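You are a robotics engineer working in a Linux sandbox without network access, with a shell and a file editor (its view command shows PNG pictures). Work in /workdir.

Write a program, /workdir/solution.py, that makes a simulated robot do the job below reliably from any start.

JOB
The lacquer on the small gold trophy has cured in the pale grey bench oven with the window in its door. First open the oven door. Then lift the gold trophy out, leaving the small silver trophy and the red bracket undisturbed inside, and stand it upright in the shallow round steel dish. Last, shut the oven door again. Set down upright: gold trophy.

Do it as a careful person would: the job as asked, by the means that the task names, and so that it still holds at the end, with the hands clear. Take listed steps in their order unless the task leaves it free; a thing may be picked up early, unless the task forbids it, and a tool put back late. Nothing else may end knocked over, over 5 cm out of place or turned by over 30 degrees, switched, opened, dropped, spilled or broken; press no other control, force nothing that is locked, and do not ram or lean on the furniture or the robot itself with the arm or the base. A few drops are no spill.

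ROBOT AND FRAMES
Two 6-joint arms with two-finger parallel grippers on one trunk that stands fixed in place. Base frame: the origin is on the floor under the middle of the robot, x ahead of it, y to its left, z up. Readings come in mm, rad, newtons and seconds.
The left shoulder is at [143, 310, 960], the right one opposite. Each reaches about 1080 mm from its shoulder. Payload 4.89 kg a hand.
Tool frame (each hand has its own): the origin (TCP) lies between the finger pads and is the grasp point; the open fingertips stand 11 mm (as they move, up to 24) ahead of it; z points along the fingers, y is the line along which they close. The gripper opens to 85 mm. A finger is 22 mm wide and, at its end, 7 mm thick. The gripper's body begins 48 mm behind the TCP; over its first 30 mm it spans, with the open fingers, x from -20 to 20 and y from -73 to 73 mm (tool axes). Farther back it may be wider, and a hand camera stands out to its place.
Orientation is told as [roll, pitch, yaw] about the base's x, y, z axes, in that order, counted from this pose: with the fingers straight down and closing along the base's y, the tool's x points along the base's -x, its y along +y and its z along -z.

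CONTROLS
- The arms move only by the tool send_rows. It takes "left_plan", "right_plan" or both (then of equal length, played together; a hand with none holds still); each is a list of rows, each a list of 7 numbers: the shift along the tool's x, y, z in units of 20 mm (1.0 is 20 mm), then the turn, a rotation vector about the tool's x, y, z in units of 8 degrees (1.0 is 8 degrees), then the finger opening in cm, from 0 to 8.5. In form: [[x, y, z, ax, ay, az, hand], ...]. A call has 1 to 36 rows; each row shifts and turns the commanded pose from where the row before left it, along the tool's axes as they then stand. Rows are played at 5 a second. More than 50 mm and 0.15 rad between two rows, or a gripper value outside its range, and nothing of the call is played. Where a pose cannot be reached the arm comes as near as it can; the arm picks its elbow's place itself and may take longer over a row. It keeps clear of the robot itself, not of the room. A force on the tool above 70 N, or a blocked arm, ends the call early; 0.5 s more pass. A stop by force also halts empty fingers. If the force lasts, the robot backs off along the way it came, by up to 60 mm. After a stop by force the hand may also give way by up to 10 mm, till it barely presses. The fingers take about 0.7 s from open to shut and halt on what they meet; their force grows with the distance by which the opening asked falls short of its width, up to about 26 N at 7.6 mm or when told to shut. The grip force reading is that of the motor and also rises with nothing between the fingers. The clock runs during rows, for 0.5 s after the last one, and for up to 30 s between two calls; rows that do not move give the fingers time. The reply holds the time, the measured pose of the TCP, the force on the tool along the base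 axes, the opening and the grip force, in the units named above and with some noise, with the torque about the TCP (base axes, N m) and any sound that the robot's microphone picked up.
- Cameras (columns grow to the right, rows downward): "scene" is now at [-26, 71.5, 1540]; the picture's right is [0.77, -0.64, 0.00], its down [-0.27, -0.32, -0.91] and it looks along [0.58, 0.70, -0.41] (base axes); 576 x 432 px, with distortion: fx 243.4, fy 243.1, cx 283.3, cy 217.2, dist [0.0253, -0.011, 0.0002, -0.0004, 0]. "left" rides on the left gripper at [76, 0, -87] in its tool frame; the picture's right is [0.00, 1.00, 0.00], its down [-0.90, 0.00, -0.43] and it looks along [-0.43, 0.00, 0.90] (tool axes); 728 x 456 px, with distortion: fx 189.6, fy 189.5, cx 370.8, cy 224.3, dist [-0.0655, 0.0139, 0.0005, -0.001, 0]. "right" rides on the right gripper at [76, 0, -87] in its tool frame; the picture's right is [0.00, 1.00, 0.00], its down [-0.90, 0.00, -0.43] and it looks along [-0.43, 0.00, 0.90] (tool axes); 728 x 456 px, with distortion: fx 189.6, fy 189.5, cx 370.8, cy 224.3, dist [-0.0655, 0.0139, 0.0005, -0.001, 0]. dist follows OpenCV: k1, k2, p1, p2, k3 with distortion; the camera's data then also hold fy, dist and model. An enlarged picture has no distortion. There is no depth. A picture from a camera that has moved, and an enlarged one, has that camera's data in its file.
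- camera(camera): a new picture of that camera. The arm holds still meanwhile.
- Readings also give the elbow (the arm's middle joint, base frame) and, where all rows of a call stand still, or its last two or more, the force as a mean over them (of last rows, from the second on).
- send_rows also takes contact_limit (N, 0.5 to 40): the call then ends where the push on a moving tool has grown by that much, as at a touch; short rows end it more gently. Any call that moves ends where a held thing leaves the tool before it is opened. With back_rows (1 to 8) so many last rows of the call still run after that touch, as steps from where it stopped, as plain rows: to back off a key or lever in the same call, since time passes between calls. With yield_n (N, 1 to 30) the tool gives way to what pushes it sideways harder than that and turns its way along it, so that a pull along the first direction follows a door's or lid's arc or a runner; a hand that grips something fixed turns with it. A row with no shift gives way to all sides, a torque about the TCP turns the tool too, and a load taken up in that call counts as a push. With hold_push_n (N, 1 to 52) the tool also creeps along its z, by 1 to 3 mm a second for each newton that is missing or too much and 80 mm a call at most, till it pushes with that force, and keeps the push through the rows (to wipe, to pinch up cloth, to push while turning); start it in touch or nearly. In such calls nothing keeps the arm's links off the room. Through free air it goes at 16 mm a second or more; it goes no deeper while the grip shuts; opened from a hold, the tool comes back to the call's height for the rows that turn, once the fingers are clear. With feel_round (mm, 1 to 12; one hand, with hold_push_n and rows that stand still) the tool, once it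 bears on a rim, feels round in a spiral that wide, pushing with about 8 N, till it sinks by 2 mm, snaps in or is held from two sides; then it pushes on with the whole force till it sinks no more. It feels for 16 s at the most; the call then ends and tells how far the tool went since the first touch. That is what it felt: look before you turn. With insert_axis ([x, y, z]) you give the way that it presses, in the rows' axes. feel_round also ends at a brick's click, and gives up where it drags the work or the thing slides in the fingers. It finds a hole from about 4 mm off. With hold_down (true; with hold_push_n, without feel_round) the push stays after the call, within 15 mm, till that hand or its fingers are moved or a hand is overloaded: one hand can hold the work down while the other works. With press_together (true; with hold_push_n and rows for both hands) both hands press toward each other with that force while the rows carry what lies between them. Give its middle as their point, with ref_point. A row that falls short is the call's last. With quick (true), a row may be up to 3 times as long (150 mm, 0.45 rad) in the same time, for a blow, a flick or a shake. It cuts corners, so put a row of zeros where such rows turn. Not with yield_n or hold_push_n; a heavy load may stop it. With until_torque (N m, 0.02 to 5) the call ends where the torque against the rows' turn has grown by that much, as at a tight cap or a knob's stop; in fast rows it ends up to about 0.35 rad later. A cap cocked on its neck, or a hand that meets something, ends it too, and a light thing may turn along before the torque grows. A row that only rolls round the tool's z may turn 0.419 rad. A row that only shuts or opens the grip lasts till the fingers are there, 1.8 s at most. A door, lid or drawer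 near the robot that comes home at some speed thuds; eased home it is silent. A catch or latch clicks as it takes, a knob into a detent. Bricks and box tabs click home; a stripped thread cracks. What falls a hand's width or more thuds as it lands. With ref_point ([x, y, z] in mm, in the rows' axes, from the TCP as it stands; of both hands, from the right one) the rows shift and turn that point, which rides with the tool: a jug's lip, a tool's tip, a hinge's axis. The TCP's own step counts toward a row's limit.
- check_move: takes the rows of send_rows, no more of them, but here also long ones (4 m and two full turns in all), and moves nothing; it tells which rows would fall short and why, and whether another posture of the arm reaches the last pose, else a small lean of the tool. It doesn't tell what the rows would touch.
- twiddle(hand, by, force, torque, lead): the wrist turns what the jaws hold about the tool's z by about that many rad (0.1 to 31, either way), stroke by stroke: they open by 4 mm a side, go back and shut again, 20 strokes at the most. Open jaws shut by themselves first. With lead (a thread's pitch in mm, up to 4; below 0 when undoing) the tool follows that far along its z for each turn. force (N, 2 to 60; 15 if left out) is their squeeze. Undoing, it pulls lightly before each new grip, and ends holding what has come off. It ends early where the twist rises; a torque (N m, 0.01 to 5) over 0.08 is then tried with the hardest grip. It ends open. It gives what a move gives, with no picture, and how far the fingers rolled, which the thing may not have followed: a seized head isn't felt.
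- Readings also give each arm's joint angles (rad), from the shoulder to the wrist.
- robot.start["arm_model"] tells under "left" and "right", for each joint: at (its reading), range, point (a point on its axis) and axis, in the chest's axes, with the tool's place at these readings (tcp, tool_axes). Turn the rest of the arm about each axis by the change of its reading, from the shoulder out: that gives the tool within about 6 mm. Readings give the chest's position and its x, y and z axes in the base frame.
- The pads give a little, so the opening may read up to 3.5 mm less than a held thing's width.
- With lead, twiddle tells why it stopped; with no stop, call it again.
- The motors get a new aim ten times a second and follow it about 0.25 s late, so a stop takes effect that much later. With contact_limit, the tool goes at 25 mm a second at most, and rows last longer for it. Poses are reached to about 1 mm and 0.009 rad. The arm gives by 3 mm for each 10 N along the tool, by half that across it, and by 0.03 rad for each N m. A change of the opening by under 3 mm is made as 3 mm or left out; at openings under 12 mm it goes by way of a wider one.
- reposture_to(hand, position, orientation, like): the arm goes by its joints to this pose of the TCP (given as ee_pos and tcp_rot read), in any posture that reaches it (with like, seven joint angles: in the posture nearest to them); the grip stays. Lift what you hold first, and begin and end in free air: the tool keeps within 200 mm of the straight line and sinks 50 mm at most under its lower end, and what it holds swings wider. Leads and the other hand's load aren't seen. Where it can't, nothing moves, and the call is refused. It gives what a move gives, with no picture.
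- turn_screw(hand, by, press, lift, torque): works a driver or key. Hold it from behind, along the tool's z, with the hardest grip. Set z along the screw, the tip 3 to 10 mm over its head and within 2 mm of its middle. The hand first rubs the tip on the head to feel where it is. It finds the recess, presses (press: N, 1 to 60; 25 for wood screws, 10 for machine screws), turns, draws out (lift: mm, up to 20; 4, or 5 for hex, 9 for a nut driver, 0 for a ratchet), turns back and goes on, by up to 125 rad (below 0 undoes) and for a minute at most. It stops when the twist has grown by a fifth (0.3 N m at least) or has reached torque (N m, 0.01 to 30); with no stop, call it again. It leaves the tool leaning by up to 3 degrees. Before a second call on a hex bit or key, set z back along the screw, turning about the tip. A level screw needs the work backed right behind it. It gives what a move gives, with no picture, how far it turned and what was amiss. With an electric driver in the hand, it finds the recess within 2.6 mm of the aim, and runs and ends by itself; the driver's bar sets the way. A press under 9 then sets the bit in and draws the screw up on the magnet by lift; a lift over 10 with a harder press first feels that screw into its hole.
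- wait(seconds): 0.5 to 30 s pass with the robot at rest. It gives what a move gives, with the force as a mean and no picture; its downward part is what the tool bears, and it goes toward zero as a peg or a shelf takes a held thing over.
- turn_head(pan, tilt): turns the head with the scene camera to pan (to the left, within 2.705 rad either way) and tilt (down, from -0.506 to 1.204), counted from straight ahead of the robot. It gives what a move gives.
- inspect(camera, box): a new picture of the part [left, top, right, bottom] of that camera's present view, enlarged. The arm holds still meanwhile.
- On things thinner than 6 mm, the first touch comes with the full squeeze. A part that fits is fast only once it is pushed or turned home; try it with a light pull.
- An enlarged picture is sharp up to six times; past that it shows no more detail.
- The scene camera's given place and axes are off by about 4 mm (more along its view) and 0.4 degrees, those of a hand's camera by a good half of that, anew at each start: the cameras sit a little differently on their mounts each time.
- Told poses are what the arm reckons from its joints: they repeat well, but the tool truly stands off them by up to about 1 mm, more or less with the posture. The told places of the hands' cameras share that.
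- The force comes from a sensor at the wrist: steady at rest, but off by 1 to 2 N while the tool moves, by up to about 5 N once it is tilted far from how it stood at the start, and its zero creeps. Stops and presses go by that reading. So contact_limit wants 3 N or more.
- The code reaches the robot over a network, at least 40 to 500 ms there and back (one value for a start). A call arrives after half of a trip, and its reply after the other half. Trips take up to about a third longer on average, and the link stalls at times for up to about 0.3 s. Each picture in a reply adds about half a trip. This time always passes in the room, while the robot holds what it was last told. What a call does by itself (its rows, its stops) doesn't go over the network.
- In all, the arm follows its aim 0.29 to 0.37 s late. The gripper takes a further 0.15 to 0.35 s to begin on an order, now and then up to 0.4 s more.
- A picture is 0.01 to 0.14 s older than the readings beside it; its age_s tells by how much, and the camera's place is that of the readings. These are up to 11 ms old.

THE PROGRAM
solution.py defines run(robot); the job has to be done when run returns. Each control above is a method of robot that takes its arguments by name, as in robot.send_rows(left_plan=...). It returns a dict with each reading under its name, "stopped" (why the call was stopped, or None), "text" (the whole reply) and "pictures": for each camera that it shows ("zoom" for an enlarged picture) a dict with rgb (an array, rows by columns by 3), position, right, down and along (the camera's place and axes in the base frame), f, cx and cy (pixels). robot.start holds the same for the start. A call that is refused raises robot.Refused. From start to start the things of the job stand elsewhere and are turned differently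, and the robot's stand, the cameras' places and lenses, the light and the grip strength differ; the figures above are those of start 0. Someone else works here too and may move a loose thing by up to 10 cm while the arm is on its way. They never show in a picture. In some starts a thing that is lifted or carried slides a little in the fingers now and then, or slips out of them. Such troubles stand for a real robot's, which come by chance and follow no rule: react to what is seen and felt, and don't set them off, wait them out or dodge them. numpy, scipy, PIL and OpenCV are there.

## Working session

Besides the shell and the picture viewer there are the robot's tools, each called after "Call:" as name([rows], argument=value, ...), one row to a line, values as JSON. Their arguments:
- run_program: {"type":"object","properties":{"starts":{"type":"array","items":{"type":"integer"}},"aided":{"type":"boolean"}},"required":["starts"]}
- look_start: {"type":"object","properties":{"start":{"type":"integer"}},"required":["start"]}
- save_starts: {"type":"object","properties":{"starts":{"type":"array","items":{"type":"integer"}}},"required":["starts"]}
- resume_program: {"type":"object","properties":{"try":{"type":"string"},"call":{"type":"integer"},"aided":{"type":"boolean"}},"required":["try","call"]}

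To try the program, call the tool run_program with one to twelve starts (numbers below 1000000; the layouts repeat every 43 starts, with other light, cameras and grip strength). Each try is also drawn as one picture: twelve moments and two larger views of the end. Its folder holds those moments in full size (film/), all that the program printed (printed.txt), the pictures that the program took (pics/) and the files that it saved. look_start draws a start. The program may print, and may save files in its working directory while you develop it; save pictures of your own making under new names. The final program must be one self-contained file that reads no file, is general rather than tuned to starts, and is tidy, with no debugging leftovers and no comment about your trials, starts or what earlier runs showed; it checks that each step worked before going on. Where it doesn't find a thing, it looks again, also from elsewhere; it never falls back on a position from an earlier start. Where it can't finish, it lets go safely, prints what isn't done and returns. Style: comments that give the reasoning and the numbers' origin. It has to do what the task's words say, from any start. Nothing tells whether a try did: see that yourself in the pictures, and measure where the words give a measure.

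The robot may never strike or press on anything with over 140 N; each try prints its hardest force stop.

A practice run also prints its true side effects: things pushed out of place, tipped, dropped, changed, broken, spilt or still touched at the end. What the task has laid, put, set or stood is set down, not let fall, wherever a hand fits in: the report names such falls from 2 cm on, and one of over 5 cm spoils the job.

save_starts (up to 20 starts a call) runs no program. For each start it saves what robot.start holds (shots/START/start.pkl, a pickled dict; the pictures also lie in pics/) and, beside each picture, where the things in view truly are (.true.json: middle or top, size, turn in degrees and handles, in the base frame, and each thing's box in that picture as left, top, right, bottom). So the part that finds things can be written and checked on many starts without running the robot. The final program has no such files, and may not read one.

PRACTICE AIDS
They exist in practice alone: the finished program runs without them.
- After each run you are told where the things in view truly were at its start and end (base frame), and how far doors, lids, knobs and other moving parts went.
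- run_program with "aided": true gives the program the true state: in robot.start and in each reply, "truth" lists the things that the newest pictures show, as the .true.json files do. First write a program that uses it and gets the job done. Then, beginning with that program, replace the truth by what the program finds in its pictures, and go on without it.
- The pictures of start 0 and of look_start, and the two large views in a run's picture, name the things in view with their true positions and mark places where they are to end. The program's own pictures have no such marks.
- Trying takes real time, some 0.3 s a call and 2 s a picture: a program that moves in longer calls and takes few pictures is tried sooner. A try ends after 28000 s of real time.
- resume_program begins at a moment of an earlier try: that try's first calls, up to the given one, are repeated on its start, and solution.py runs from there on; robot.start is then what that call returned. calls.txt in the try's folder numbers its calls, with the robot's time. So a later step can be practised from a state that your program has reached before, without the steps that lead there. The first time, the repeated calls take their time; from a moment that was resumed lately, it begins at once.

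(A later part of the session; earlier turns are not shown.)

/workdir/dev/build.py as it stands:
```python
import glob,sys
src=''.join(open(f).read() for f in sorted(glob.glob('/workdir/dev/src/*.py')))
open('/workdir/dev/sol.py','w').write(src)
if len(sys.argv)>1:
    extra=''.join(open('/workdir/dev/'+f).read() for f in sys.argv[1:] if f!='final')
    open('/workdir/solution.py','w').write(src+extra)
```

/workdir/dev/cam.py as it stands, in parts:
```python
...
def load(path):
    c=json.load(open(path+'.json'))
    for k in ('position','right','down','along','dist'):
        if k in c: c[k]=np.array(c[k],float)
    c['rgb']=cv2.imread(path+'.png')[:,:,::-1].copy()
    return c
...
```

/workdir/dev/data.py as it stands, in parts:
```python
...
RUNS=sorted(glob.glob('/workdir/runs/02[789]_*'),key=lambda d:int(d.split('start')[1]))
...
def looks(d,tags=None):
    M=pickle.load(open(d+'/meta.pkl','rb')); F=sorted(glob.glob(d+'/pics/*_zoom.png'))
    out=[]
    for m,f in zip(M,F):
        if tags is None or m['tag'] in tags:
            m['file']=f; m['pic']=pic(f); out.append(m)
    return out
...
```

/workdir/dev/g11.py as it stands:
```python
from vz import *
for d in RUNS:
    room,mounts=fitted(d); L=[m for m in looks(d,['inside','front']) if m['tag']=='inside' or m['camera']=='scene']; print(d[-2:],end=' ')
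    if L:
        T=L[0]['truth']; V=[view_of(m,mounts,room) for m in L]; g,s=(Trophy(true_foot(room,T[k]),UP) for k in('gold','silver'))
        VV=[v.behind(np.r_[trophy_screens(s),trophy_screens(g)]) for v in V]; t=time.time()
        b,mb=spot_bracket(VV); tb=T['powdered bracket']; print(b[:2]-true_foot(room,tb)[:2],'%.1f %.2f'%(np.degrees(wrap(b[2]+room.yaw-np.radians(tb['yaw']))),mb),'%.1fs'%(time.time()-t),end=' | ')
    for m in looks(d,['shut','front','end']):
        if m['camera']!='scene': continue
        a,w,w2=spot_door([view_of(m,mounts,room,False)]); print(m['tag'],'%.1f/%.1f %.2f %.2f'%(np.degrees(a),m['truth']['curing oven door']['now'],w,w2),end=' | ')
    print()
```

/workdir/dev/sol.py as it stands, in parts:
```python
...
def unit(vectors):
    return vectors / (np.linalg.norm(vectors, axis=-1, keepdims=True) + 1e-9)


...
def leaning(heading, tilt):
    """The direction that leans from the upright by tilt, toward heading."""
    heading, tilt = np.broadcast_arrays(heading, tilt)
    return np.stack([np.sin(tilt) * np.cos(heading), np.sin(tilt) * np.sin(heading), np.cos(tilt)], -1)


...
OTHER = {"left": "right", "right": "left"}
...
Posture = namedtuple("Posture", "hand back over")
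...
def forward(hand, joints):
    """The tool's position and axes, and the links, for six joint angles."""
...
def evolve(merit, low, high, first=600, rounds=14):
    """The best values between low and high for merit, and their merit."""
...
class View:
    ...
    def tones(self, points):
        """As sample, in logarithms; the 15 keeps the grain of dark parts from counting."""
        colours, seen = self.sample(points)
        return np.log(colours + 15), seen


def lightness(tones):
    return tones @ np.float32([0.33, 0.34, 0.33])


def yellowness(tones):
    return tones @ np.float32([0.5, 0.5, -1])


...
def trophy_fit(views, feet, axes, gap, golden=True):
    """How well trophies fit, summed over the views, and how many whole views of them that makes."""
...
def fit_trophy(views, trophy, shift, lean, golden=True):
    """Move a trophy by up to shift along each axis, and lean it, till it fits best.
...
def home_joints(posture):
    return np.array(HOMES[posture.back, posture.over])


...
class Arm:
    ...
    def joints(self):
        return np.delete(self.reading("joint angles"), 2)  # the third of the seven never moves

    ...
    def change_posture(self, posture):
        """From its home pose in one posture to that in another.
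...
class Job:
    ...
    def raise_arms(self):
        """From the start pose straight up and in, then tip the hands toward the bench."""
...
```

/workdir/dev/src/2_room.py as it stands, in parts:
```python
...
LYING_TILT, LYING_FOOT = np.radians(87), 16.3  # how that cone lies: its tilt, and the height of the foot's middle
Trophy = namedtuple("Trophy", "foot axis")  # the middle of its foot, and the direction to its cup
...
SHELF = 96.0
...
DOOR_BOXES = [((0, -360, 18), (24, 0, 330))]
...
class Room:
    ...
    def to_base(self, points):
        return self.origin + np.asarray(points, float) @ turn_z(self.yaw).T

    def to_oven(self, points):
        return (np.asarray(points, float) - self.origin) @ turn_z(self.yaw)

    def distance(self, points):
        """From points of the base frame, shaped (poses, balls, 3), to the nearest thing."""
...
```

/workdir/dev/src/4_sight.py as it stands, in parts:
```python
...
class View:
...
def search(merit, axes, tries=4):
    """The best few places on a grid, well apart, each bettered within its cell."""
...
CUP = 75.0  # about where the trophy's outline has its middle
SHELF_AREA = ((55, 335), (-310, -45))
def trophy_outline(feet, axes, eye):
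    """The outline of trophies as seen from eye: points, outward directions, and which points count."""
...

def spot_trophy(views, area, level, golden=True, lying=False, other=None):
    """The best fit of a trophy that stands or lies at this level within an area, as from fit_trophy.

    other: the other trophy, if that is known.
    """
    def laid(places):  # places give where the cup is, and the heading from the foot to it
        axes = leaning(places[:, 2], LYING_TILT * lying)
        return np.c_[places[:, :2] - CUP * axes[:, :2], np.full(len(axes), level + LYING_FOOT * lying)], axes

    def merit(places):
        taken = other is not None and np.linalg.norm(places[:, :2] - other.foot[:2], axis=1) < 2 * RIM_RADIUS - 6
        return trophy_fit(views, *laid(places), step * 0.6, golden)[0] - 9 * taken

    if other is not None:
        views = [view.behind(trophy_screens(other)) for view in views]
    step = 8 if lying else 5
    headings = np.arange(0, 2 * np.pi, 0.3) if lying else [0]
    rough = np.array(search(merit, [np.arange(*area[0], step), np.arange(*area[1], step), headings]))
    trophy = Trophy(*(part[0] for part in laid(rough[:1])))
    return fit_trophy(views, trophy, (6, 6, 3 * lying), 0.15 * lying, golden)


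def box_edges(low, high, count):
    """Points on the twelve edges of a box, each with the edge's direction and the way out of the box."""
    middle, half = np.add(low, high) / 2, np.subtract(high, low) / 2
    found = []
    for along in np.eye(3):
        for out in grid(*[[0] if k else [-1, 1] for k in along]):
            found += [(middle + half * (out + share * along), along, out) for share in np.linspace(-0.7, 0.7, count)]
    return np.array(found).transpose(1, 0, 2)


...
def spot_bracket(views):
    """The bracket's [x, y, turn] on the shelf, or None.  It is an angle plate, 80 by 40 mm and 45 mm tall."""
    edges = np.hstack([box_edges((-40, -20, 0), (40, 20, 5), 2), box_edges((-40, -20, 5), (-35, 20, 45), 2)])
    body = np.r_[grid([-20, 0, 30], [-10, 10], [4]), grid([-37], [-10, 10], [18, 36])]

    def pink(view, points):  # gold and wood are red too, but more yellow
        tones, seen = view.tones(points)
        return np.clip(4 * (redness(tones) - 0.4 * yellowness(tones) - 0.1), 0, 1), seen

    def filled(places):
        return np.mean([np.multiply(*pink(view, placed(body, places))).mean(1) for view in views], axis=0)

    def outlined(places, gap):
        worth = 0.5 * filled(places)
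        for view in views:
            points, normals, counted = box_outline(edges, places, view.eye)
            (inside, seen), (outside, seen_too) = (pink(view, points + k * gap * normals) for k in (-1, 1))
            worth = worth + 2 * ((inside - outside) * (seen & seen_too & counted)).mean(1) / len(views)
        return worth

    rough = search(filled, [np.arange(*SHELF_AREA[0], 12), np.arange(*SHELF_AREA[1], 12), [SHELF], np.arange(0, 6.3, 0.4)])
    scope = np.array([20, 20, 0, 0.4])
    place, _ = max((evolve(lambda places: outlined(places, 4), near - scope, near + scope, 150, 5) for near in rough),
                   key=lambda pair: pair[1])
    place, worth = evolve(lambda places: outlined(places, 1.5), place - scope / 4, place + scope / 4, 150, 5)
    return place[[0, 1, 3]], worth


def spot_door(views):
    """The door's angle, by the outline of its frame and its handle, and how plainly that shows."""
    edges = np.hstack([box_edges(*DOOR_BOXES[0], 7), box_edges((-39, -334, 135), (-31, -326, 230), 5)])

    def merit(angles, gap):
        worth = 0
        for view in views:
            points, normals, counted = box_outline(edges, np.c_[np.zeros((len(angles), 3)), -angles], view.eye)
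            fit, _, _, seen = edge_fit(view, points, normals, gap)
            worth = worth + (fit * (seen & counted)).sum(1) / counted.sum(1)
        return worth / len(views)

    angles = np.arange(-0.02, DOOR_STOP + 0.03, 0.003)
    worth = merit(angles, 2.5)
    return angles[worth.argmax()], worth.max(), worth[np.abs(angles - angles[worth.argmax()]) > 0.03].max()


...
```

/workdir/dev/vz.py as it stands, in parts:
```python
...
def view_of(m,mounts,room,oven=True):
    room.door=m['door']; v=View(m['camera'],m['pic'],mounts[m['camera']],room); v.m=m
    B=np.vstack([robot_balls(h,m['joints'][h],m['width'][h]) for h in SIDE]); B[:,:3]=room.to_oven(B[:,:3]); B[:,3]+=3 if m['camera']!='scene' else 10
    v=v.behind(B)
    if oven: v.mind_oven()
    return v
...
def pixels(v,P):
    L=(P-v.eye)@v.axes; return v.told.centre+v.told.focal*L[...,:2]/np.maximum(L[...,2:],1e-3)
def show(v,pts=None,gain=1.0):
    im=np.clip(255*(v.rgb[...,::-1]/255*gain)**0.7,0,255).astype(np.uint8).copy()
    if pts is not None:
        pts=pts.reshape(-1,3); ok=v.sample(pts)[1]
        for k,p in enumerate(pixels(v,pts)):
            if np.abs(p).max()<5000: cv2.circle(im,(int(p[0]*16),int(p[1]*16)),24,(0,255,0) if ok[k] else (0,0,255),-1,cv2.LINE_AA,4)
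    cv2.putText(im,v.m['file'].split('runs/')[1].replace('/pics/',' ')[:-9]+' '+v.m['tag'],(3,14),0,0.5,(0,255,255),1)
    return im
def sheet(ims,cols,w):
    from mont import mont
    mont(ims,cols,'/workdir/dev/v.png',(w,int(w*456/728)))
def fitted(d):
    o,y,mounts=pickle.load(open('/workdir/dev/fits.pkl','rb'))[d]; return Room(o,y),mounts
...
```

```bash
cd /workdir/dev; python3 - <<'EOF'
p='/workdir/dev/src/4_sight.py'; s=open(p).read()
a=s.index("    rough = search(filled,"); b=s.index("    return place[[0, 1, 3]]")
s=s[:a]+'''    place = search(filled, [np.arange(*SHELF_AREA[0], 12), np.arange(*SHELF_AREA[1], 12), [SHELF], np.arange(0, 6.3, 0.4)])[0]
    near = [np.arange(-42, 43, 7) + place[0], np.arange(-42, 43, 7) + place[1], [SHELF], np.arange(0, 6.3, 0.25)]
    place, scope = search(lambda places: outlined(places, 4), near)[0], np.array([6, 6, 0, 0.15])
    place, worth = evolve(lambda places: outlined(places, 1.5), place - scope, place + scope, 150, 5)
'''+s[b:]
s=s.replace('''    edges = np.hstack([box_edges(*DOOR_BOXES[0], 7), box_edges((-39, -334, 135), (-31, -326, 230), 5)])
''','''    edges = np.hstack([box_edges(*box, 5) for box in DOOR_PARTS])
''')
s=s.replace("def spot_door(",'''DOOR_PARTS = [((0, -55, 19), (23, -2, 330)), ((0, -358, 19), (23, -303, 330)), ((0, -303, 19), (23, -55, 72.5)),
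              ((0, -303, 276), (23, -55, 330)), ((-39, -334, 135), (-31, -326, 230))]  # stiles, rails, handle


def spot_door(''')
open(p,'w').write(s)
EOF
python3 build.py; (ulimit -v 1400000; python3 g11.py)
cat > g12.py <<'EOF'
from vz import *
ims=[]
for d in RUNS:
    L=looks(d,['lost'])
    if not L: continue
    room,mounts=fitted(d); V=[view_of(m,mounts,room) for m in L]; T=pickle.load(open(d+'/meta.pkl','rb'))[-1]['truth']['gold']
    for lying in (False,True):
        t=time.time(); g,w=spot_trophy(V,((-180,250),(-900,100)),0,lying=lying)
        print(d[-2:],lying,g.foot+52*g.axis-room.to_oven(T['centre']),g.axis,'%.2f %.1fs'%(w,time.time()-t),T['tilt'])
        if lying==(T['tilt']>45): ims+=[show(v,trophy_outline(g.foot[None],g.axis[None],v.eye)[0]) for v in V]
sheet(ims,4,470)
EOF
(ulimit -v 1400000; python3 g12.py)
```

```text
43 shut 3.5/0.0 0.06 0.04 | 
44 [-0.61 -0.5 ] 2.4 0.95 0.4s | shut 0.6/0.0 0.18 0.16 | front 16.7/108.9 0.06 0.05 | end 0.6/0.0 0.18 0.16 | 
46 [-0.15  1.03] -0.0 1.06 0.5s | shut 0.2/0.0 0.19 0.16 | front 51.5/108.7 0.07 0.07 | 
47 [-0.19 -2.03] 5.7 0.93 0.4s | shut 0.4/0.0 0.16 0.14 | front 0.9/108.8 0.05 0.05 | end 0.4/-0.0 0.16 0.15 | 
48 [1.49 0.83] -0.8 0.93 0.4s | shut 0.6/0.0 0.18 0.17 | front 12.6/108.8 0.09 0.07 | 
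49 [ 1.09 -0.3 ] -0.3 0.83 0.4s | shut 4.7/0.0 0.18 0.17 | front 10.9/108.9 0.06 0.06 | end 0.6/0.0 0.18 0.18 | 
50 [ 1.7  -0.72] 0.5 1.01 0.4s | shut 0.6/0.0 0.18 0.13 | front 42.9/108.9 0.07 0.05 | 
51 [-1.   -0.65] 2.2 0.86 0.4s | shut 0.6/0.0 0.18 0.15 | front 54.5/108.8 0.06 0.06 | end 0.6/0.0 0.18 0.15 | 
52 [-0.23 -1.9 ] 0.2 1.00 0.4s | shut 0.6/0.0 0.19 0.18 | front 12.1/109.2 0.08 0.07 | end 0.6/-0.0 0.19 0.18 | 
53 [-0.09 -0.17] -0.2 0.94 0.4s | shut 0.6/0.0 0.18 0.15 | front 18.6/108.8 0.07 0.06 | end 0.6/0.0 0.18 0.15 | 
54 [-5.34 -2.11] 0.9 0.69 0.4s | shut 0.4/0.0 0.17 0.16 | front 21.9/108.8 0.06 0.05 | end 0.4/0.0 0.18 0.16 | 
55 [ 1.14 -1.07] 1.0 0.84 0.5s | shut 0.6/0.0 0.18 0.15 | front 37.5/108.8 0.05 0.05 | end 0.6/-0.0 0.18 0.15 | 
56 [-0.42 -1.46] 6.8 0.57 0.4s | shut 0.4/0.0 0.20 0.13 | front -1.1/108.5 0.07 0.05 | 
57 [-0.48 -0.39] -2.2 1.00 0.4s | shut 0.6/0.0 0.17 0.16 | front 11.2/108.8 0.08 0.06 | end 0.4/-0.0 0.17 0.16 | 
58 [-1.14 -0.23] 2.3 0.61 0.4s | shut 0.6/0.0 0.19 0.14 | front 44.4/108.9 0.07 0.05 | end 0.6/-0.0 0.19 0.15 | 
59 [-0.96 -0.43] -1.6 0.80 0.4s | shut 0.4/0.0 0.17 0.15 | front 20.9/108.9 0.07 0.05 | end 0.4/-0.0 0.18 0.15 | 
60 [-0.14 -1.72] 1.5 0.90 0.4s | shut 0.7/0.0 0.20 0.15 | front 1.4/108.7 0.07 0.06 | end 0.7/0.0 0.21 0.15 | 
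61 [-0.4 -1.4] 1.8 0.68 0.4s | shut 0.7/0.0 0.19 0.13 | front 45.1/108.8 0.06 0.06 | end 0.7/-0.0 0.18 0.13 | 
63 [-0.71  0.34] 1.4 1.00 0.4s | shut 0.6/0.0 0.18 0.16 | front 18.8/109.0 0.06 0.05 | end 0.6/-0.0 0.18 0.16 | 
66 [ 2.24 -0.6 ] -0.7 1.05 0.5s | shut 0.6/0.0 0.17 0.15 | front 44.2/108.8 0.05 0.05 | end 0.6/0.0 0.17 0.15 | 
70 [-0.16  0.35] 1.8 1.02 0.4s | shut 0.6/0.0 0.18 0.15 | front 46.0/108.8 0.06 0.05 | end 0.6/0.0 0.18 0.15 | 
74 [ 0.34 -1.14] 2.0 0.65 0.5s | shut 0.4/0.0 0.18 0.16 | front 10.4/109.1 0.07 0.05 | end 0.4/-0.0 0.18 0.16 | 
46 False [46.43 43.54 33.04] [0. 0. 1.] 0.08 0.4s 87
46 True [ 1.94  0.51 -1.26] [-0.8   0.61  0.  ] 0.34 2.1s 87
48 False [-55.31  -9.11  33.02] [0. 0. 1.] 0.14 0.4s 87
48 True [44.22 14.3   2.42] [ 0.09 -0.99 -0.09] 0.18 2.1s 87
50 False [ 5.22 -0.82 -1.  ] [0. 0. 1.] 0.40 0.4s 2
50 True [ 12.7  233.54 -34.79] [ 0.89 -0.44  0.1 ] 0.11 2.2s 2
54 False [ 16.35 507.59  32.62] [0. 0. 1.] 0.14 0.4s 87
54 True [ 38.02 159.66  -0.7 ] [-0.05  1.    0.08] 0.14 2.1s 87
56 False [51.98 99.15 32.03] [0. 0. 1.] 0.10 0.4s 87
56 True [ 55.94 119.35  -2.78] [ 0.34 -0.94  0.07] 0.13 2.2s 87
59 False [507.29 169.04 933.  ] [0. 0. 1.] 0.09 0.4s 87
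59 True [533.01 -80.53 903.08] [ 0.49 -0.87 -0.05] 0.11 2.2s 87
```

View /workdir/dev/v.png

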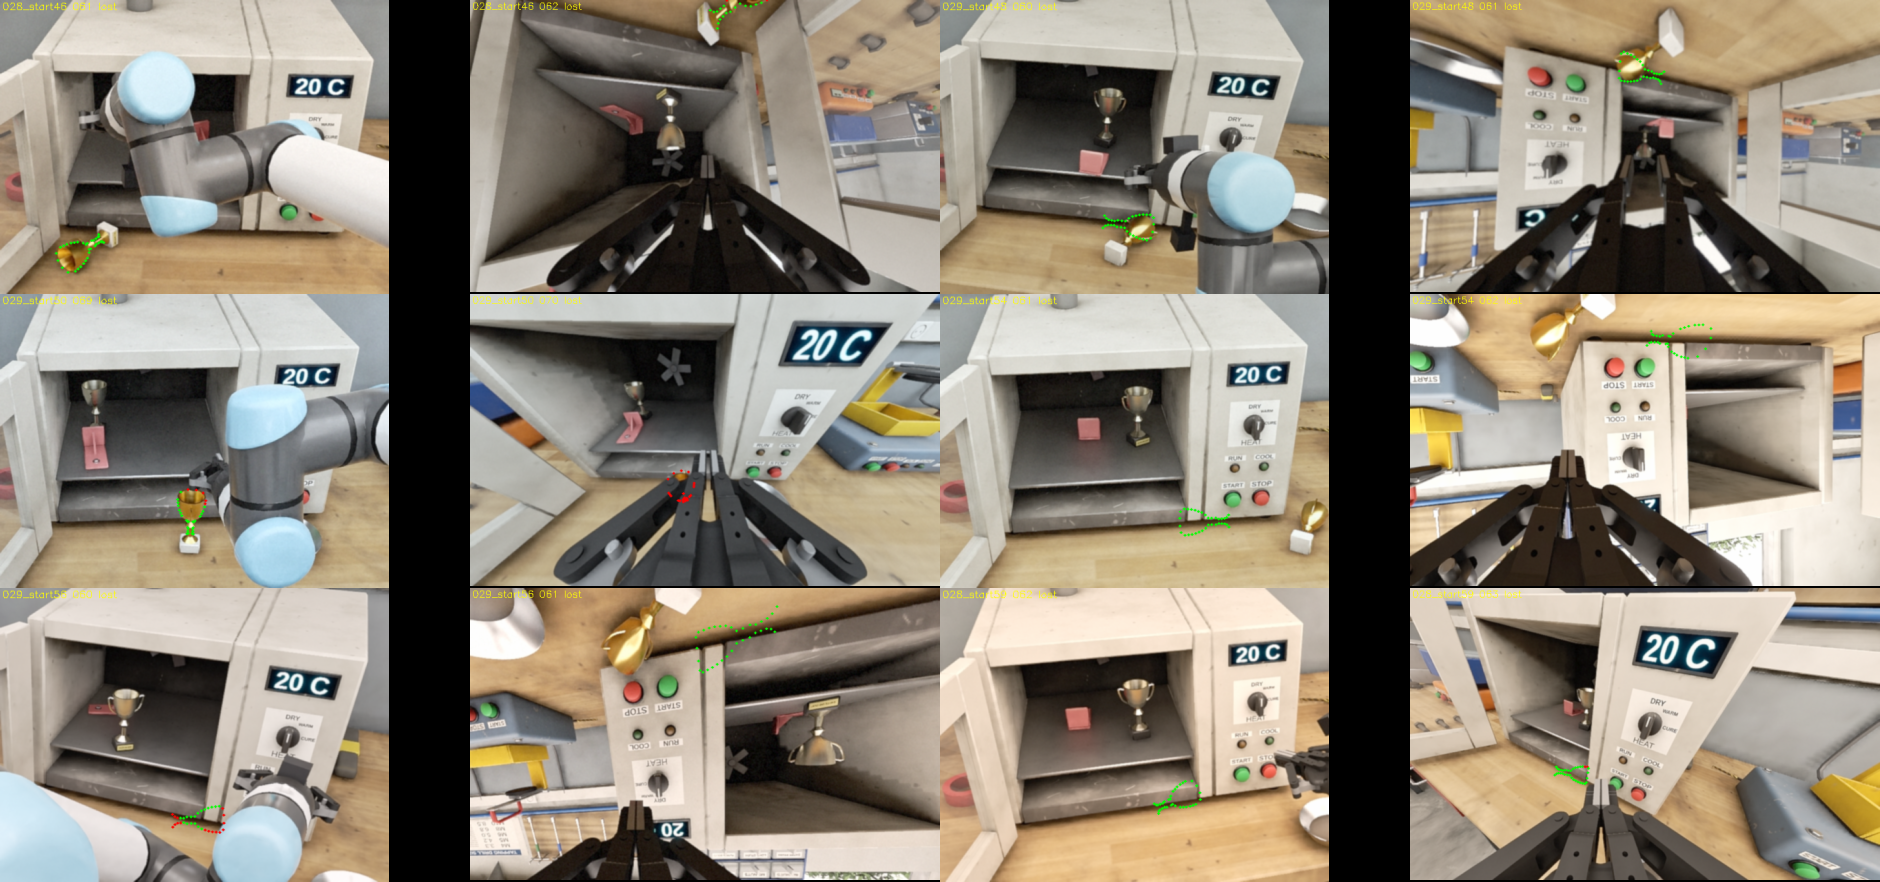

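```bash
cd /workdir/dev; cat > g13.py <<'EOF'
from vz import *
ims=[]
for d in RUNS:
    L=looks(d,['lost'])
    if not L or d.endswith('59'): continue
    room,mounts=fitted(d); V=[view_of(m,mounts,room) for m in L]; T=pickle.load(open(d+'/meta.pkl','rb'))[-1]['truth']['gold']; c=room.to_oven(T['centre'])
    ly=T['tilt']>45
    def f(h): 
        ax=leaning(h[:,0],LYING_TILT*ly); return trophy_fit(V,c-52*ax,ax,2.5)[0]
    h,_=evolve(f,[0],[6.3]); ax=leaning(h[0],LYING_TILT*ly); g,w=fit_trophy(V,Trophy(c-52*ax,ax),4,0.1)
    print(d[-2:],g.foot+52*g.axis-c,g.axis,'%.2f'%w,[ '%.2f'%trophy_fit(V,g.foot[None],g.axis[None],gap)[0][0] for gap in (1.3,2.5,4.8)])
    for v in V:
        P=g.foot+np.array([95,85,75,65,48,33,9])[:,None]*g.axis; t,seen=v.tones(P); side=unit(np.cross(g.axis,v.eye-g.foot)); t2,s2=v.tones(np.r_[P[[1,6]]+35*side,P[[1,6]]-35*side])
        print('    ',v.name,'yel',yellowness(t),'light',lightness(t),seen*1,'out',yellowness(t2),lightness(t2))
        im=show(v,trophy_outline(g.foot[None],g.axis[None],v.eye)[0]); x,y=pixels(v,c).astype(int); im=np.pad(im,((100,100),(100,100),(0,0)))[max(y,0):max(y,0)+200,max(x,0):max(x,0)+200]
        if im.size: ims.append(im)
sheet(ims,5,380)
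EOF
(ulimit -v 1400000; python3 g13.py)
```

```text
46 [ 1.96  0.33 -1.16] [-0.81  0.58  0.04] 0.33 ['0.50', '0.56', '0.45']
     scene yel [1.23 1.01 1.07 1.03 0.5  0.46 0.5 ] light [3.6  4.5  4.19 4.1  5.31 5.09 5.14] [1 1 1 1 1 1 1] out [0.58 0.16 0.58 0.54] [4.44 4.13 4.65 4.86]
     right yel [0.54 1.07 1.2  0.77 0.49 0.4  0.03] light [4.31 4.32 3.87 3.44 5.26 5.35 5.39] [0 0 0 0 1 1 1] out [0.59 0.15 1.22 0.5 ] [3.91 3.88 4.04 4.71]
48 [ 3.6   0.46 -1.86] [ 0.85 -0.52  0.07] 0.27 ['0.48', '0.54', '0.52']
     scene yel [0.24 0.28 0.42 0.42 0.36 0.07 0.13] light [5.46 5.44 5.35 5.31 5.36 5.39 5.16] [1 1 1 1 1 1 1] out [0.53 0.56 0.14 0.51] [4.68 4.71 4.09 4.85]
     right yel [0.23 0.3  0.54 0.54 0.53 1.01 0.05] light [5.51 5.47 5.27 5.12 5.1  4.34 5.48] [1 1 1 1 1 1 1] out [0.53 0.52 0.11 0.46] [4.76 4.89 4.23 4.98]
50 [ 0.9  -0.17  1.88] [ 0.07 -0.01  1.  ] 0.46 ['0.40', '0.42', '0.34']
     scene yel [1.08 1.33 1.31 1.19 0.33 1.27 0.14] light [3.84 4.49 4.07 4.44 5.44 4.36 5.49] [1 1 1 1 1 1 1] out [0.03 0.41 0.01 0.41] [4.62 4.95 4.95 4.93]
     right yel [-0.08 -0.08 -0.05 -0.05 -0.04 -0.05 -0.05] light [3.22 3.29 3.38 3.28 4.02 4.06 4.08] [0 0 0 0 0 0 0] out [-0.05  0.14 -0.04 -0.03] [4.03 4.11 4.02 3.31]
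54 [ 0.02 -0.93 -0.08] [ 0.85 -0.52  0.02] 0.30 ['0.49', '0.54', '0.48']
     scene yel [0.15 0.1  0.15 0.19 0.22 0.01 0.07] light [5.49 5.53 5.51 5.49 5.46 5.55 5.32] [1 1 1 1 1 1 1] out [0.5  0.5  0.52 0.5 ] [4.9  4.91 4.86 4.92]
     right yel [-0.    0.06  0.31  0.65  0.73  0.77  0.  ] light [5.6  5.58 5.5  5.24 5.12 5.02 5.6 ] [1 1 1 1 1 1 0] out [0.56 0.6  0.59 0.55] [5.11 4.72 4.79 5.08]
56 [ 4.1   0.96 -1.97] [ 0.78 -0.63  0.04] 0.39 ['0.38', '0.33', '0.27']
     scene yel [-0.13 -0.16 -0.18 -0.18 -0.19 -0.19 -0.2 ] light [5.44 5.37 5.35 5.33 5.31 5.3  5.28] [0 0 0 0 0 0 0] out [-0.18 -0.21 -0.11 -0.17] [5.32 5.25 5.5  5.36]
     left yel [0.19 0.35 0.52 0.44 0.39 1.11 0.09] light [5.54 5.47 5.38 5.4  5.44 4.41 5.53] [1 1 1 1 1 1 0] out [0.6  0.64 0.22 0.54] [4.72 4.57 4.78 5.  ]
```

View /workdir/dev/v.png

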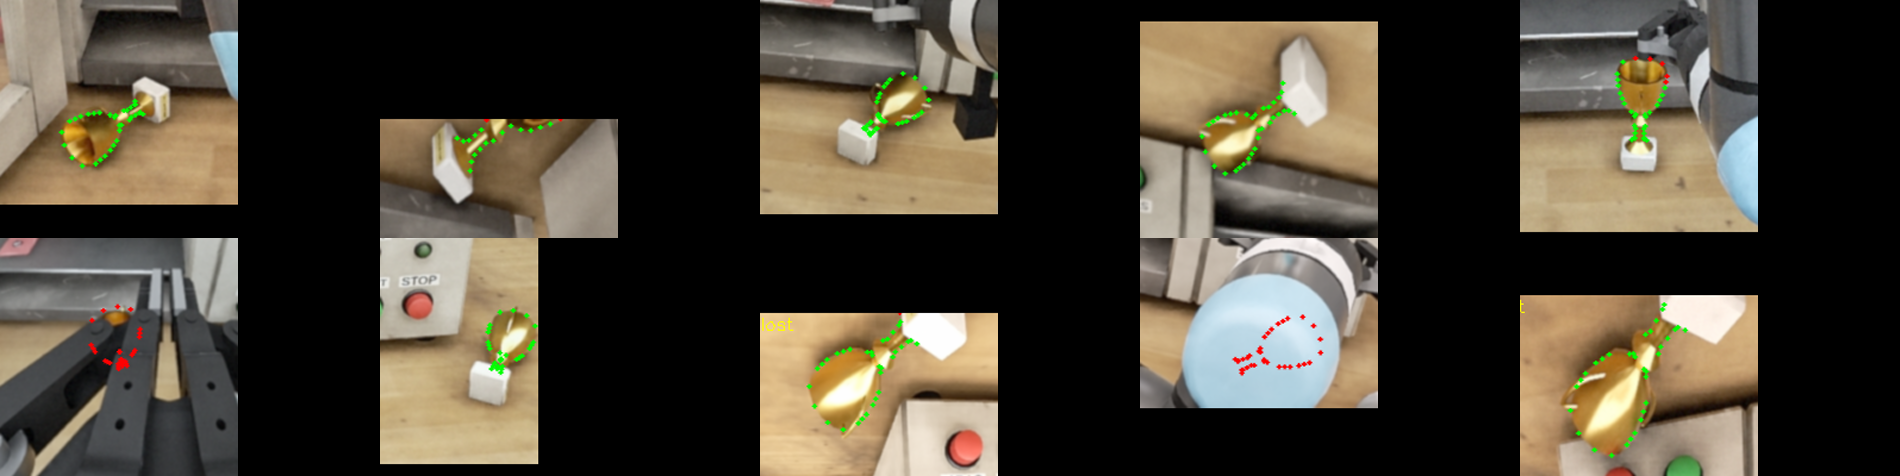

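```bash
cd /workdir/dev; python3 - <<'EOF'
p='/workdir/dev/src/4_sight.py'; s=open(p).read()
a=s.index("def spot_trophy("); b=s.index("def box_edges(")
s=s[:a]+'''def golden_look(views, feet, axes):
    """How much the colours speak for the gold trophy: a cup yellower than what is round it, and a white block."""
    heights, offsets = np.array([(72, 11), (84, 15), (96, 17), (84, 42), (9, 7), (9, 36)]).T[..., None]
    worth = 0
    for view in views:
        sideways = unit(np.cross(axes, view.eye - feet))[:, None]
        for side in (1, -1):
            tones, seen = view.tones(feet[:, None] + heights * axes[:, None] + side * offsets * sideways)
            yellow, white = yellowness(tones), lightness(tones) - yellowness(tones)
            cup = np.clip(yellow[:, :3] - np.maximum(yellow[:, 3:4], 0.45), 0, 0.4) * seen[:, :3]  # wood has 0.5
            block = np.clip(white[:, 4] - white[:, 5], 0, 0.6) * seen[:, 4]
            worth = worth + (cup.mean(1) + 0.25 * block) / 2
    return worth


def spot_trophy(views, room, area, level, golden=True, lying=False):
    """The best fit of a trophy that stands or lies at this level within an area, as from fit_trophy.

    It is not sought where the room has something else.
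    """
    def laid(places):  # places give where the cup is, and the heading from the foot to it
        axes = leaning(places[:, 2], LYING_TILT * lying)
        return np.c_[places[:, :2] - CUP * axes[:, :2], np.full(len(axes), level + LYING_FOOT * lying)], axes

    def merit(places):
        feet, axes = laid(places)
        taken = room.distance(room.to_base(feet + 85 * axes)[:, None])[:, 0] < 12
        return trophy_fit(views, feet, axes, 0.6 * step, golden)[0] + golden * golden_look(views, feet, axes) - 9 * taken

    step = 8 if lying else 5
    headings = np.arange(0, 2 * np.pi, 0.25) if lying else [0]
    rough = np.array(search(merit, [np.arange(*area[0], step), np.arange(*area[1], step), headings], tries=8))
    return fit_trophy(views, Trophy(*(part[0] for part in laid(rough[:1]))), (6, 6, 3 * lying), 0.15 * lying, golden)


'''+s[b:]
open(p,'w').write(s)
s=open('g12.py').read().replace("spot_trophy(V,(","spot_trophy(V,room,(")
open('g12.py','w').write(s)
EOF
python3 build.py; (ulimit -v 1400000; python3 g12.py)
```

```text
46 False [-105.22    1.3    33.04] [0. 0. 1.] 0.15 0.5s 87
46 True [ 2.02  0.51 -1.29] [-0.79  0.61  0.  ] 0.34 3.3s 87
48 False [-55.31  -9.1   33.02] [0. 0. 1.] 0.14 0.5s 87
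48 True [ 3.73  0.44 -1.93] [ 0.85 -0.51  0.06] 0.27 3.1s 87
50 False [ 5.16 -0.81 -1.  ] [0. 0. 1.] 0.40 0.5s 2
50 True [ 53.56  -9.59 -35.47] [-0.74  0.67  0.04] 0.20 3.2s 2
54 False [-52.48  12.18  32.62] [0. 0. 1.] 0.12 0.5s 87
54 True [ 0.85 -0.87 -0.64] [ 0.85 -0.52  0.01] 0.30 3.2s 87
56 False [-20.7  -29.63  32.03] [0. 0. 1.] 0.12 0.5s 87
56 True [ 4.8   0.98 -2.48] [ 0.78 -0.63  0.04] 0.39 3.5s 87
59 False [ 516.99 -256.64  933.  ] [0. 0. 1.] 0.11 0.5s 87
59 True [529.33 -10.93 894.6 ] [-0.7   0.7   0.15] 0.09 3.5s 87
```

```bash
cd /workdir; for d in 028_start43 028_start51 029_start61; do echo == $d; grep -n "reach\|PLAN\|NOT" runs/$d/log.txt runs/$d/printed.txt | cut -c1-420 | head -8; done; tail -12 runs/028_start43/log.txt | cut -c1-300; cat runs/028_start43/printed.txt | tail -5; grep -l "meet the" runs/*/printed.txt runs/*/log.txt | head -20
```

```text
== 028_start43
runs/028_start43/log.txt:30:  #26 68s l send n15 cl [ 273.5  409.7 1084.9] F [-1.5, -1.1, 1.1] w 29.9  left hand out of reach, approached as far as the arm can: row 6 (row 6: the arm would meet the robot's body; short by 7.0 mm and 0.017 rad)
runs/028_start43/log.txt:32:  #27 70s l send n9 cl [ 273.5  409.7 1084.9] F [-1.4, -1.1, 1.0] w 29.9  left hand out of reach, approached as far as the arm can: row 1 (row 1: the arm would meet the robot's body; short by 4.0 mm and 0.035 rad)
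runs/028_start43/log.txt:34:  #28 73s l send n8 cl [ 273.5  409.7 1084.9] F [-1.6, -1.2, 0.9] w 29.9  left hand out of reach, approached as far as the arm can: row 1 (row 1: the arm would meet the robot's body; short by 4.0 mm and 0.035 rad)
runs/028_start43/log.txt:37:  #30 77s l send n6 cl [ 273.5  409.7 1084.9] F [-1.6, -1.0, 1.0] w 29.9  left hand out of reach, approached as far as the arm can: row 2 (row 2: the arm would meet the robot's body; short by 3.0 mm and 0.035 rad)
runs/028_start43/log.txt:39:  #31 79s l send n6 cl [ 273.5  409.7 1084.9] F [-1.7, -1.1, 1.0] w 29.9  left hand out of reach, approached as far as the arm can: row 2 (row 2: the arm would meet the robot's body; short by 3.0 mm and 0.035 rad)
runs/028_start43/log.txt:41:  #32 80s l send n6 cl [ 273.5  409.7 1084.9] F [-1.6, -1.1, 1.1] w 29.9  left hand out of reach, approached as far as the arm can: row 2 (row 2: the arm would meet the robot's body; short by 3.0 mm and 0.035 rad)
runs/028_start43/printed.txt:1:NOT DONE: the left arm was stopped again and again
== 028_start51
runs/028_start51/log.txt:43:PLAN L u y 67 p 16 r  -3 h106 s15 w85 [  60. -270.   96.]
runs/028_start51/log.txt:56:  #39 132s l send n36  [ 779.9  118.9 1117.5] F [-2.0, 1.7, -1.3] w 85.1  left hand out of reach, approached as far as the arm can: row 33 (row 33: the arm would meet the robot's body; short by 5.0 mm and 0.035 rad)
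runs/028_start51/log.txt:61:PLAN L u y 67 p 17 r  -3 h105 s14 w80 [  60. -270.   96.]
runs/028_start51/log.txt:74:  #47 176s l send n30  [ 771.8  114.  1110.7] F [-1.4, 1.6, -1.6] w 79.9  left hand out of reach, approached as far as the arm can: row 11 (row 11: the arm would meet the robot's body; short by 3.0 mm and 0.0 rad)
runs/028_start51/log.txt:79:PLAN L u y 67 p 17 r  -3 h105 s14 w84 [  60. -270.   96.]
runs/028_start51/log.txt:96:  #57 226s l send n21  [ 784.7  131.4 1114.5] F [-1.9, 1.6, -1.4] w 84.1  left hand out of reach, approached as far as the arm can: row 16 (row 16: the arm would meet the robot's body; short by 6.0 mm and 0.052 rad)
runs/028_start51/log.txt:101:PLAN L u y 67 p 17 r  -5 h104 s14 w70 [  60. -270.   96.]
runs/028_start51/log.txt:114:  #65 271s l send n28  [ 776.7  127.4 1113.4] F [-2.0, 2.2, -1.5] w 70.0  left hand out of reach, approached as far as the arm can: row 20 (row 20: the arm would meet the robot's body; short by 5.0 mm and 0.052 rad)
== 029_start61
runs/029_start61/log.txt:44:PLAN R u y-57 p 11 r  -0 h100 s16 w56 [ -86. -465.    4.]
runs/029_start61/log.txt:64:  #45 148s r send n11 cl [ 899.4 -167.4 1107.9] F [5.4, -3.4, 1.6] w 56.6  right hand out of reach, approached as far as the arm can: row 3 (row 3: the arm would meet the robot's body; short by 5.0 mm and 0.035 rad)
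runs/029_start61/log.txt:69:PLAN R u y-57 p 11 r  -1 h 99 s16 w57 [ -86. -465.    4.]
runs/029_start61/log.txt:88:  #57 205s r send n7 cl [ 902.6 -167.9 1104.1] F [5.2, -2.8, 1.9] w 56.6  right hand out of reach, approached as far as the arm can: row 3 (row 3: the arm would meet the robot's body; short by 3.0 mm and 0.017 rad)
runs/029_start61/log.txt:93:PLAN R u y-56 p 11 r  -0 h 95 s16 w59 [ -86. -465.    4.]
runs/029_start61/log.txt:110:  #67 250s r send n26  [ 897.2 -162.4 1093.4] F [5.1, -3.2, 1.2] w 59.3  right hand out of reach, approached as far as the arm can: row 25 (row 25: the arm would meet the robot's body; short by 4.0 mm and 0.017 rad)
runs/029_start61/log.txt:115:PLAN R u y-57 p 11 r   1 h100 s16 w56 [ -86. -465.    4.]
runs/029_start61/log.txt:134:  #79 314s r send n12 cl [ 901.7 -164.7 1105.5] F [5.3, -3.2, 1.8] w 56.6  right hand out of reach, approached as far as the arm can: row 10 (row 10: the arm would meet the robot's body; short by 5.0 mm and 0.017 rad)
  #26 68s l send n15 cl [ 273.5  409.7 1084.9] F [-1.5, -1.1, 1.1] w 29.9  left hand out of reach, approached as far as the arm can: row 6 (row 6: the arm would meet the robot's body; short by 7.0 mm and 0.017 rad)
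 path ends [ 7.3 35.2] [ 6 68] n44 room 6.4 1.7s
  #27 70s l send n9 cl [ 273.5  409.7 1084.9] F [-1.4, -1.1, 1.0] w 29.9  left hand out of reach, approached as far as the arm can: row 1 (row 1: the arm would meet the robot's body; short by 4.0 mm and 0.035 rad)
 path ends [ 7.3 35.2] [ 6 68] n43 room 6.4 1.7s
  #28 73s l send n8 cl [ 273.5  409.7 1084.9] F [-1.6, -1.2, 0.9] w 29.9  left hand out of reach, approached as far as the arm can: row 1 (row 1: the arm would meet the robot's body; short by 4.0 mm and 0.035 rad)
  #29 76s l send n3  [ 273.5  409.7 1084.9] F [-1.6, -1.5, 0.9] w 29.9  
 path ends [7.3 3.4] [  6 138] n26 room 3.4 0.4s
  #30 77s l send n6 cl [ 273.5  409.7 1084.9] F [-1.6, -1.0, 1.0] w 29.9  left hand out of reach, approached as far as the arm can: row 2 (row 2: the arm would meet the robot's body; short by 3.0 mm and 0.035 rad)
 path ends [7.3 3.4] [  6 138] n26 room 3.4 0.4s
  #31 79s l send n6 cl [ 273.5  409.7 1084.9] F [-1.7, -1.1, 1.0] w 29.9  left hand out of reach, approached as far as the arm can: row 2 (row 2: the arm would meet the robot's body; short by 3.0 mm and 0.035 rad)
 path ends [7.3 3.4] [  6 138] n26 room 3.4 0.4s
  #32 80s l send n6 cl [ 273.5  409.7 1084.9] F [-1.6, -1.1, 1.1] w 29.9  left hand out of reach, approached as far as the arm can: row 2 (row 2: the arm would meet the robot's body; short by 3.0 mm and 0.035 rad)
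    self.go(arm, swing.poses[0])
    ~~~~~~~^^^^^^^^^^^^^^^^^^^^^
  File "solution.py", line 950, in go
    raise Trouble(f"the {arm.hand} arm was stopped again and again")
<run_path>.Trouble: the left arm was stopped again and again
runs/010_start7/log.txt
runs/018_start3/log.txt
runs/028_start43/log.txt
runs/028_start51/log.txt
runs/029_start61/log.txt
```

```bash
cd /workdir/dev; cat > x11.py <<'EOF'

import pickle as _pk, re as _re, time as _t
def _rows(arm, Q):
    rows=[]; p,A=arm.position,arm.axes
    for q in Q:
        p2,A2,_=forward(arm.hand,q)
        rows.append([*((p2-p)@A/20),*(np.degrees(Rotation.from_matrix(A.T@A2).as_rotvec())/8),8.5]); p,A=p2,A2
    return rows
def run(robot):
    job=Job(robot); job.raise_arms(); out=[]; rng=np.random.default_rng(int(abs(robot.start['left_ee_pos'][0])*10))
    for hand,back,over,N in (('left',False,False,150),('left',False,True,110),('right',False,False,50),('left',True,False,50)):
        arm=job.arms[hand]; P=Posture(hand,back,over)
        if arm.posture!=P: arm.change_posture(P)
        q0=home_joints(P); t0=_t.time()
        for k in range(N):
            q=q0.copy(); kind=k%3
            q[3]=rng.uniform(-1.1,4.7); q[5]=rng.uniform(-3,3)*(1 if rng.random()<.5 else .25); q[4]=np.sign(q0[4])*rng.uniform(0.3,2.9)
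            if kind==0: q[1]=0.4*(-1 if back else 1); q[2]=0.8; q[4]=np.sign(q0[4])*2.9
            if kind==1: q[0]+=rng.uniform(-.5,.8); q[1]=rng.uniform(-.6,1.0); q[2]=rng.uniform(2.2,2.85)
            if kind==2: q[0]+=rng.uniform(0.6,1.9)*(-1 if back and k%2 else 1); q[0]=np.clip(q[0],-2.9,2.9); q[1]=rng.uniform(-.6,1.0); q[2]=rng.uniform(.5,2.4)
            lo,hi,txt=0.,1.,''
            for stage in range(2):
                S=np.linspace(0,1,25)[1:] if stage==0 else np.r_[np.linspace(0,lo,22)[1:],np.linspace(lo,hi,13)[1:]]
                try: r=robot.check_move(**{hand+'_plan':_rows(arm,q0+S[:,None]*(q-q0))})
                except robot.Refused as e: txt='refused '+str(e); lo=None; break
                m=_re.search(r'row (\d+)',r['text']); 
                if 'fall short' not in r['text']: txt='free' if stage==0 else txt+' ?'; break
                i=int(m.group(1))-1; txt=r['text'][r['text'].index('fall short'):][:260]; lo,hi=(S[i-1] if i else 0),S[i]
            out.append(dict(hand=hand,P=tuple(P),q0=q0,q=q,lo=lo,hi=hi,txt=txt,other=job.arms[OTHER[hand]].joints()))
        print(P,_t.time()-t0); _pk.dump(out,open('probe.pkl','wb'))
        if hand=='left' and over: arm.change_posture(Posture(hand,False,False))
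    for o in out[:6]: print(o['lo'],o['txt'])
EOF
python3 build.py x11.py
```

```text
(no output)
```

Call:
run_program(starts=[1], aided=true)

```text
start 1: the program ran to its end; ended at 213 s after 584 calls; force stops 0; side effects: none; picture: runs/030_start1/film.png
truly, at the start (base frame, mm): curing oven door middle [815.0, 30.0, 1074.0], turned to 0.0 degrees (shut 0.0, open 110.0); trophy middle [884.0, -20.0, 1048.0], turned -155.0 degrees; steel parts dish middle [823.0, -395.0, 913.0], turned 85.0 degrees; trophy middle [1021.0, -70.0, 1048.0], turned 153.0 degrees; powdered bracket middle [999.0, 130.0, 1018.0], turned -60.0 degrees; curing oven heat dial middle [818.0, -225.0, 1100.0], turned to 0.0 degrees (shut 0.0, open 90.0)
truly, at the end (base frame, mm): curing oven door middle [815.0, 30.0, 1074.0], turned to 0.0 degrees (shut 0.0, open 110.0); trophy middle [884.0, -20.0, 1048.0], turned -155.0 degrees; steel parts dish middle [823.0, -395.0, 913.0], turned 85.0 degrees; trophy middle [1021.0, -70.0, 1048.0], turned 153.0 degrees; powdered bracket middle [999.0, 130.0, 1018.0], turned -60.0 degrees
truly, parts that move: curing oven door turns from 0 (shut) to 110 (open) degrees: 0 at the start, 0 to 0 on the way, 0 at the end; curing oven heat dial turns from 0 (shut) to 90 (open) degrees: 0 at the start, 0 to 0 on the way, 0 at the end
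Posture(hand='left', back=False, over=False) 122.81033611297607
Posture(hand='left', back=False, over=True) 97.3920407295227
Posture(hand='right', back=False, over=False) 41.35865354537964
Posture(hand='left', back=True, over=False) 37.84578084945679
0.0 free
0.0 free
0.0 free
0.0 free
0.41666666666666663 fall short: row 22, 23, 24, 25, 26, 27, 28, 29, 30, 31, 32, 33 (row 22: the arm would meet the robot's body; short by 4.0 mm and 0.017 rad; no clear posture reaches the last pose from here; it does with the tool turned by [0.175, -0.017, -0.192] rad about the 
0.0 free
```

```bash
cd /workdir; ls; ls dev dev/src; wc -l dev/src/*; cat dev/build.py
```

```text
dev
pics
runs
shots
solution.py
start0
dev:
aided.py
build.py
cam.py
common.py
data.py
fits.pkl
g1.py
g10.py
g11.py
g12.py
g13.py
g2.py
g3.py
g4.py
g5.py
g6.py
g7.py
g8.py
g9.py
kin.py
layouts.json
layouts.py
lg.sh
lib0.py
logged.py
m1.py
m2.py
m3.py
model0.py
mont.py
mounts.pkl
off.py
ortho.py
ov.py
sheet.py
sheet0.png
sheet1.png
sheet2.png
sol.py
src
study1.py
t1.py
t2.py
t3.py
t4.py
t5.py
t6.py
t7.py
t8.py
tab.py
v.png
vis.py
vz.py
x1.py
x10.py
x11.py
x2.py
x3.py
x4.py
x5.py
x6.py
x7.py
x8.py
x9.py

dev/src:
1_kin.py
2_room.py
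3_plan.py
4_sight.py
5_body.py
6_job.py
  181 dev/src/1_kin.py
  192 dev/src/2_room.py
  284 dev/src/3_plan.py
  467 dev/src/4_sight.py
  122 dev/src/5_body.py
  323 dev/src/6_job.py
 1569 total
import glob,sys
src=''.join(open(f).read() for f in sorted(glob.glob('/workdir/dev/src/*.py')))
open('/workdir/dev/sol.py','w').write(src)
if len(sys.argv)>1:
    extra=''.join(open('/workdir/dev/'+f).read() for f in sys.argv[1:] if f!='final')
    open('/workdir/solution.py','w').write(src+extra)
```

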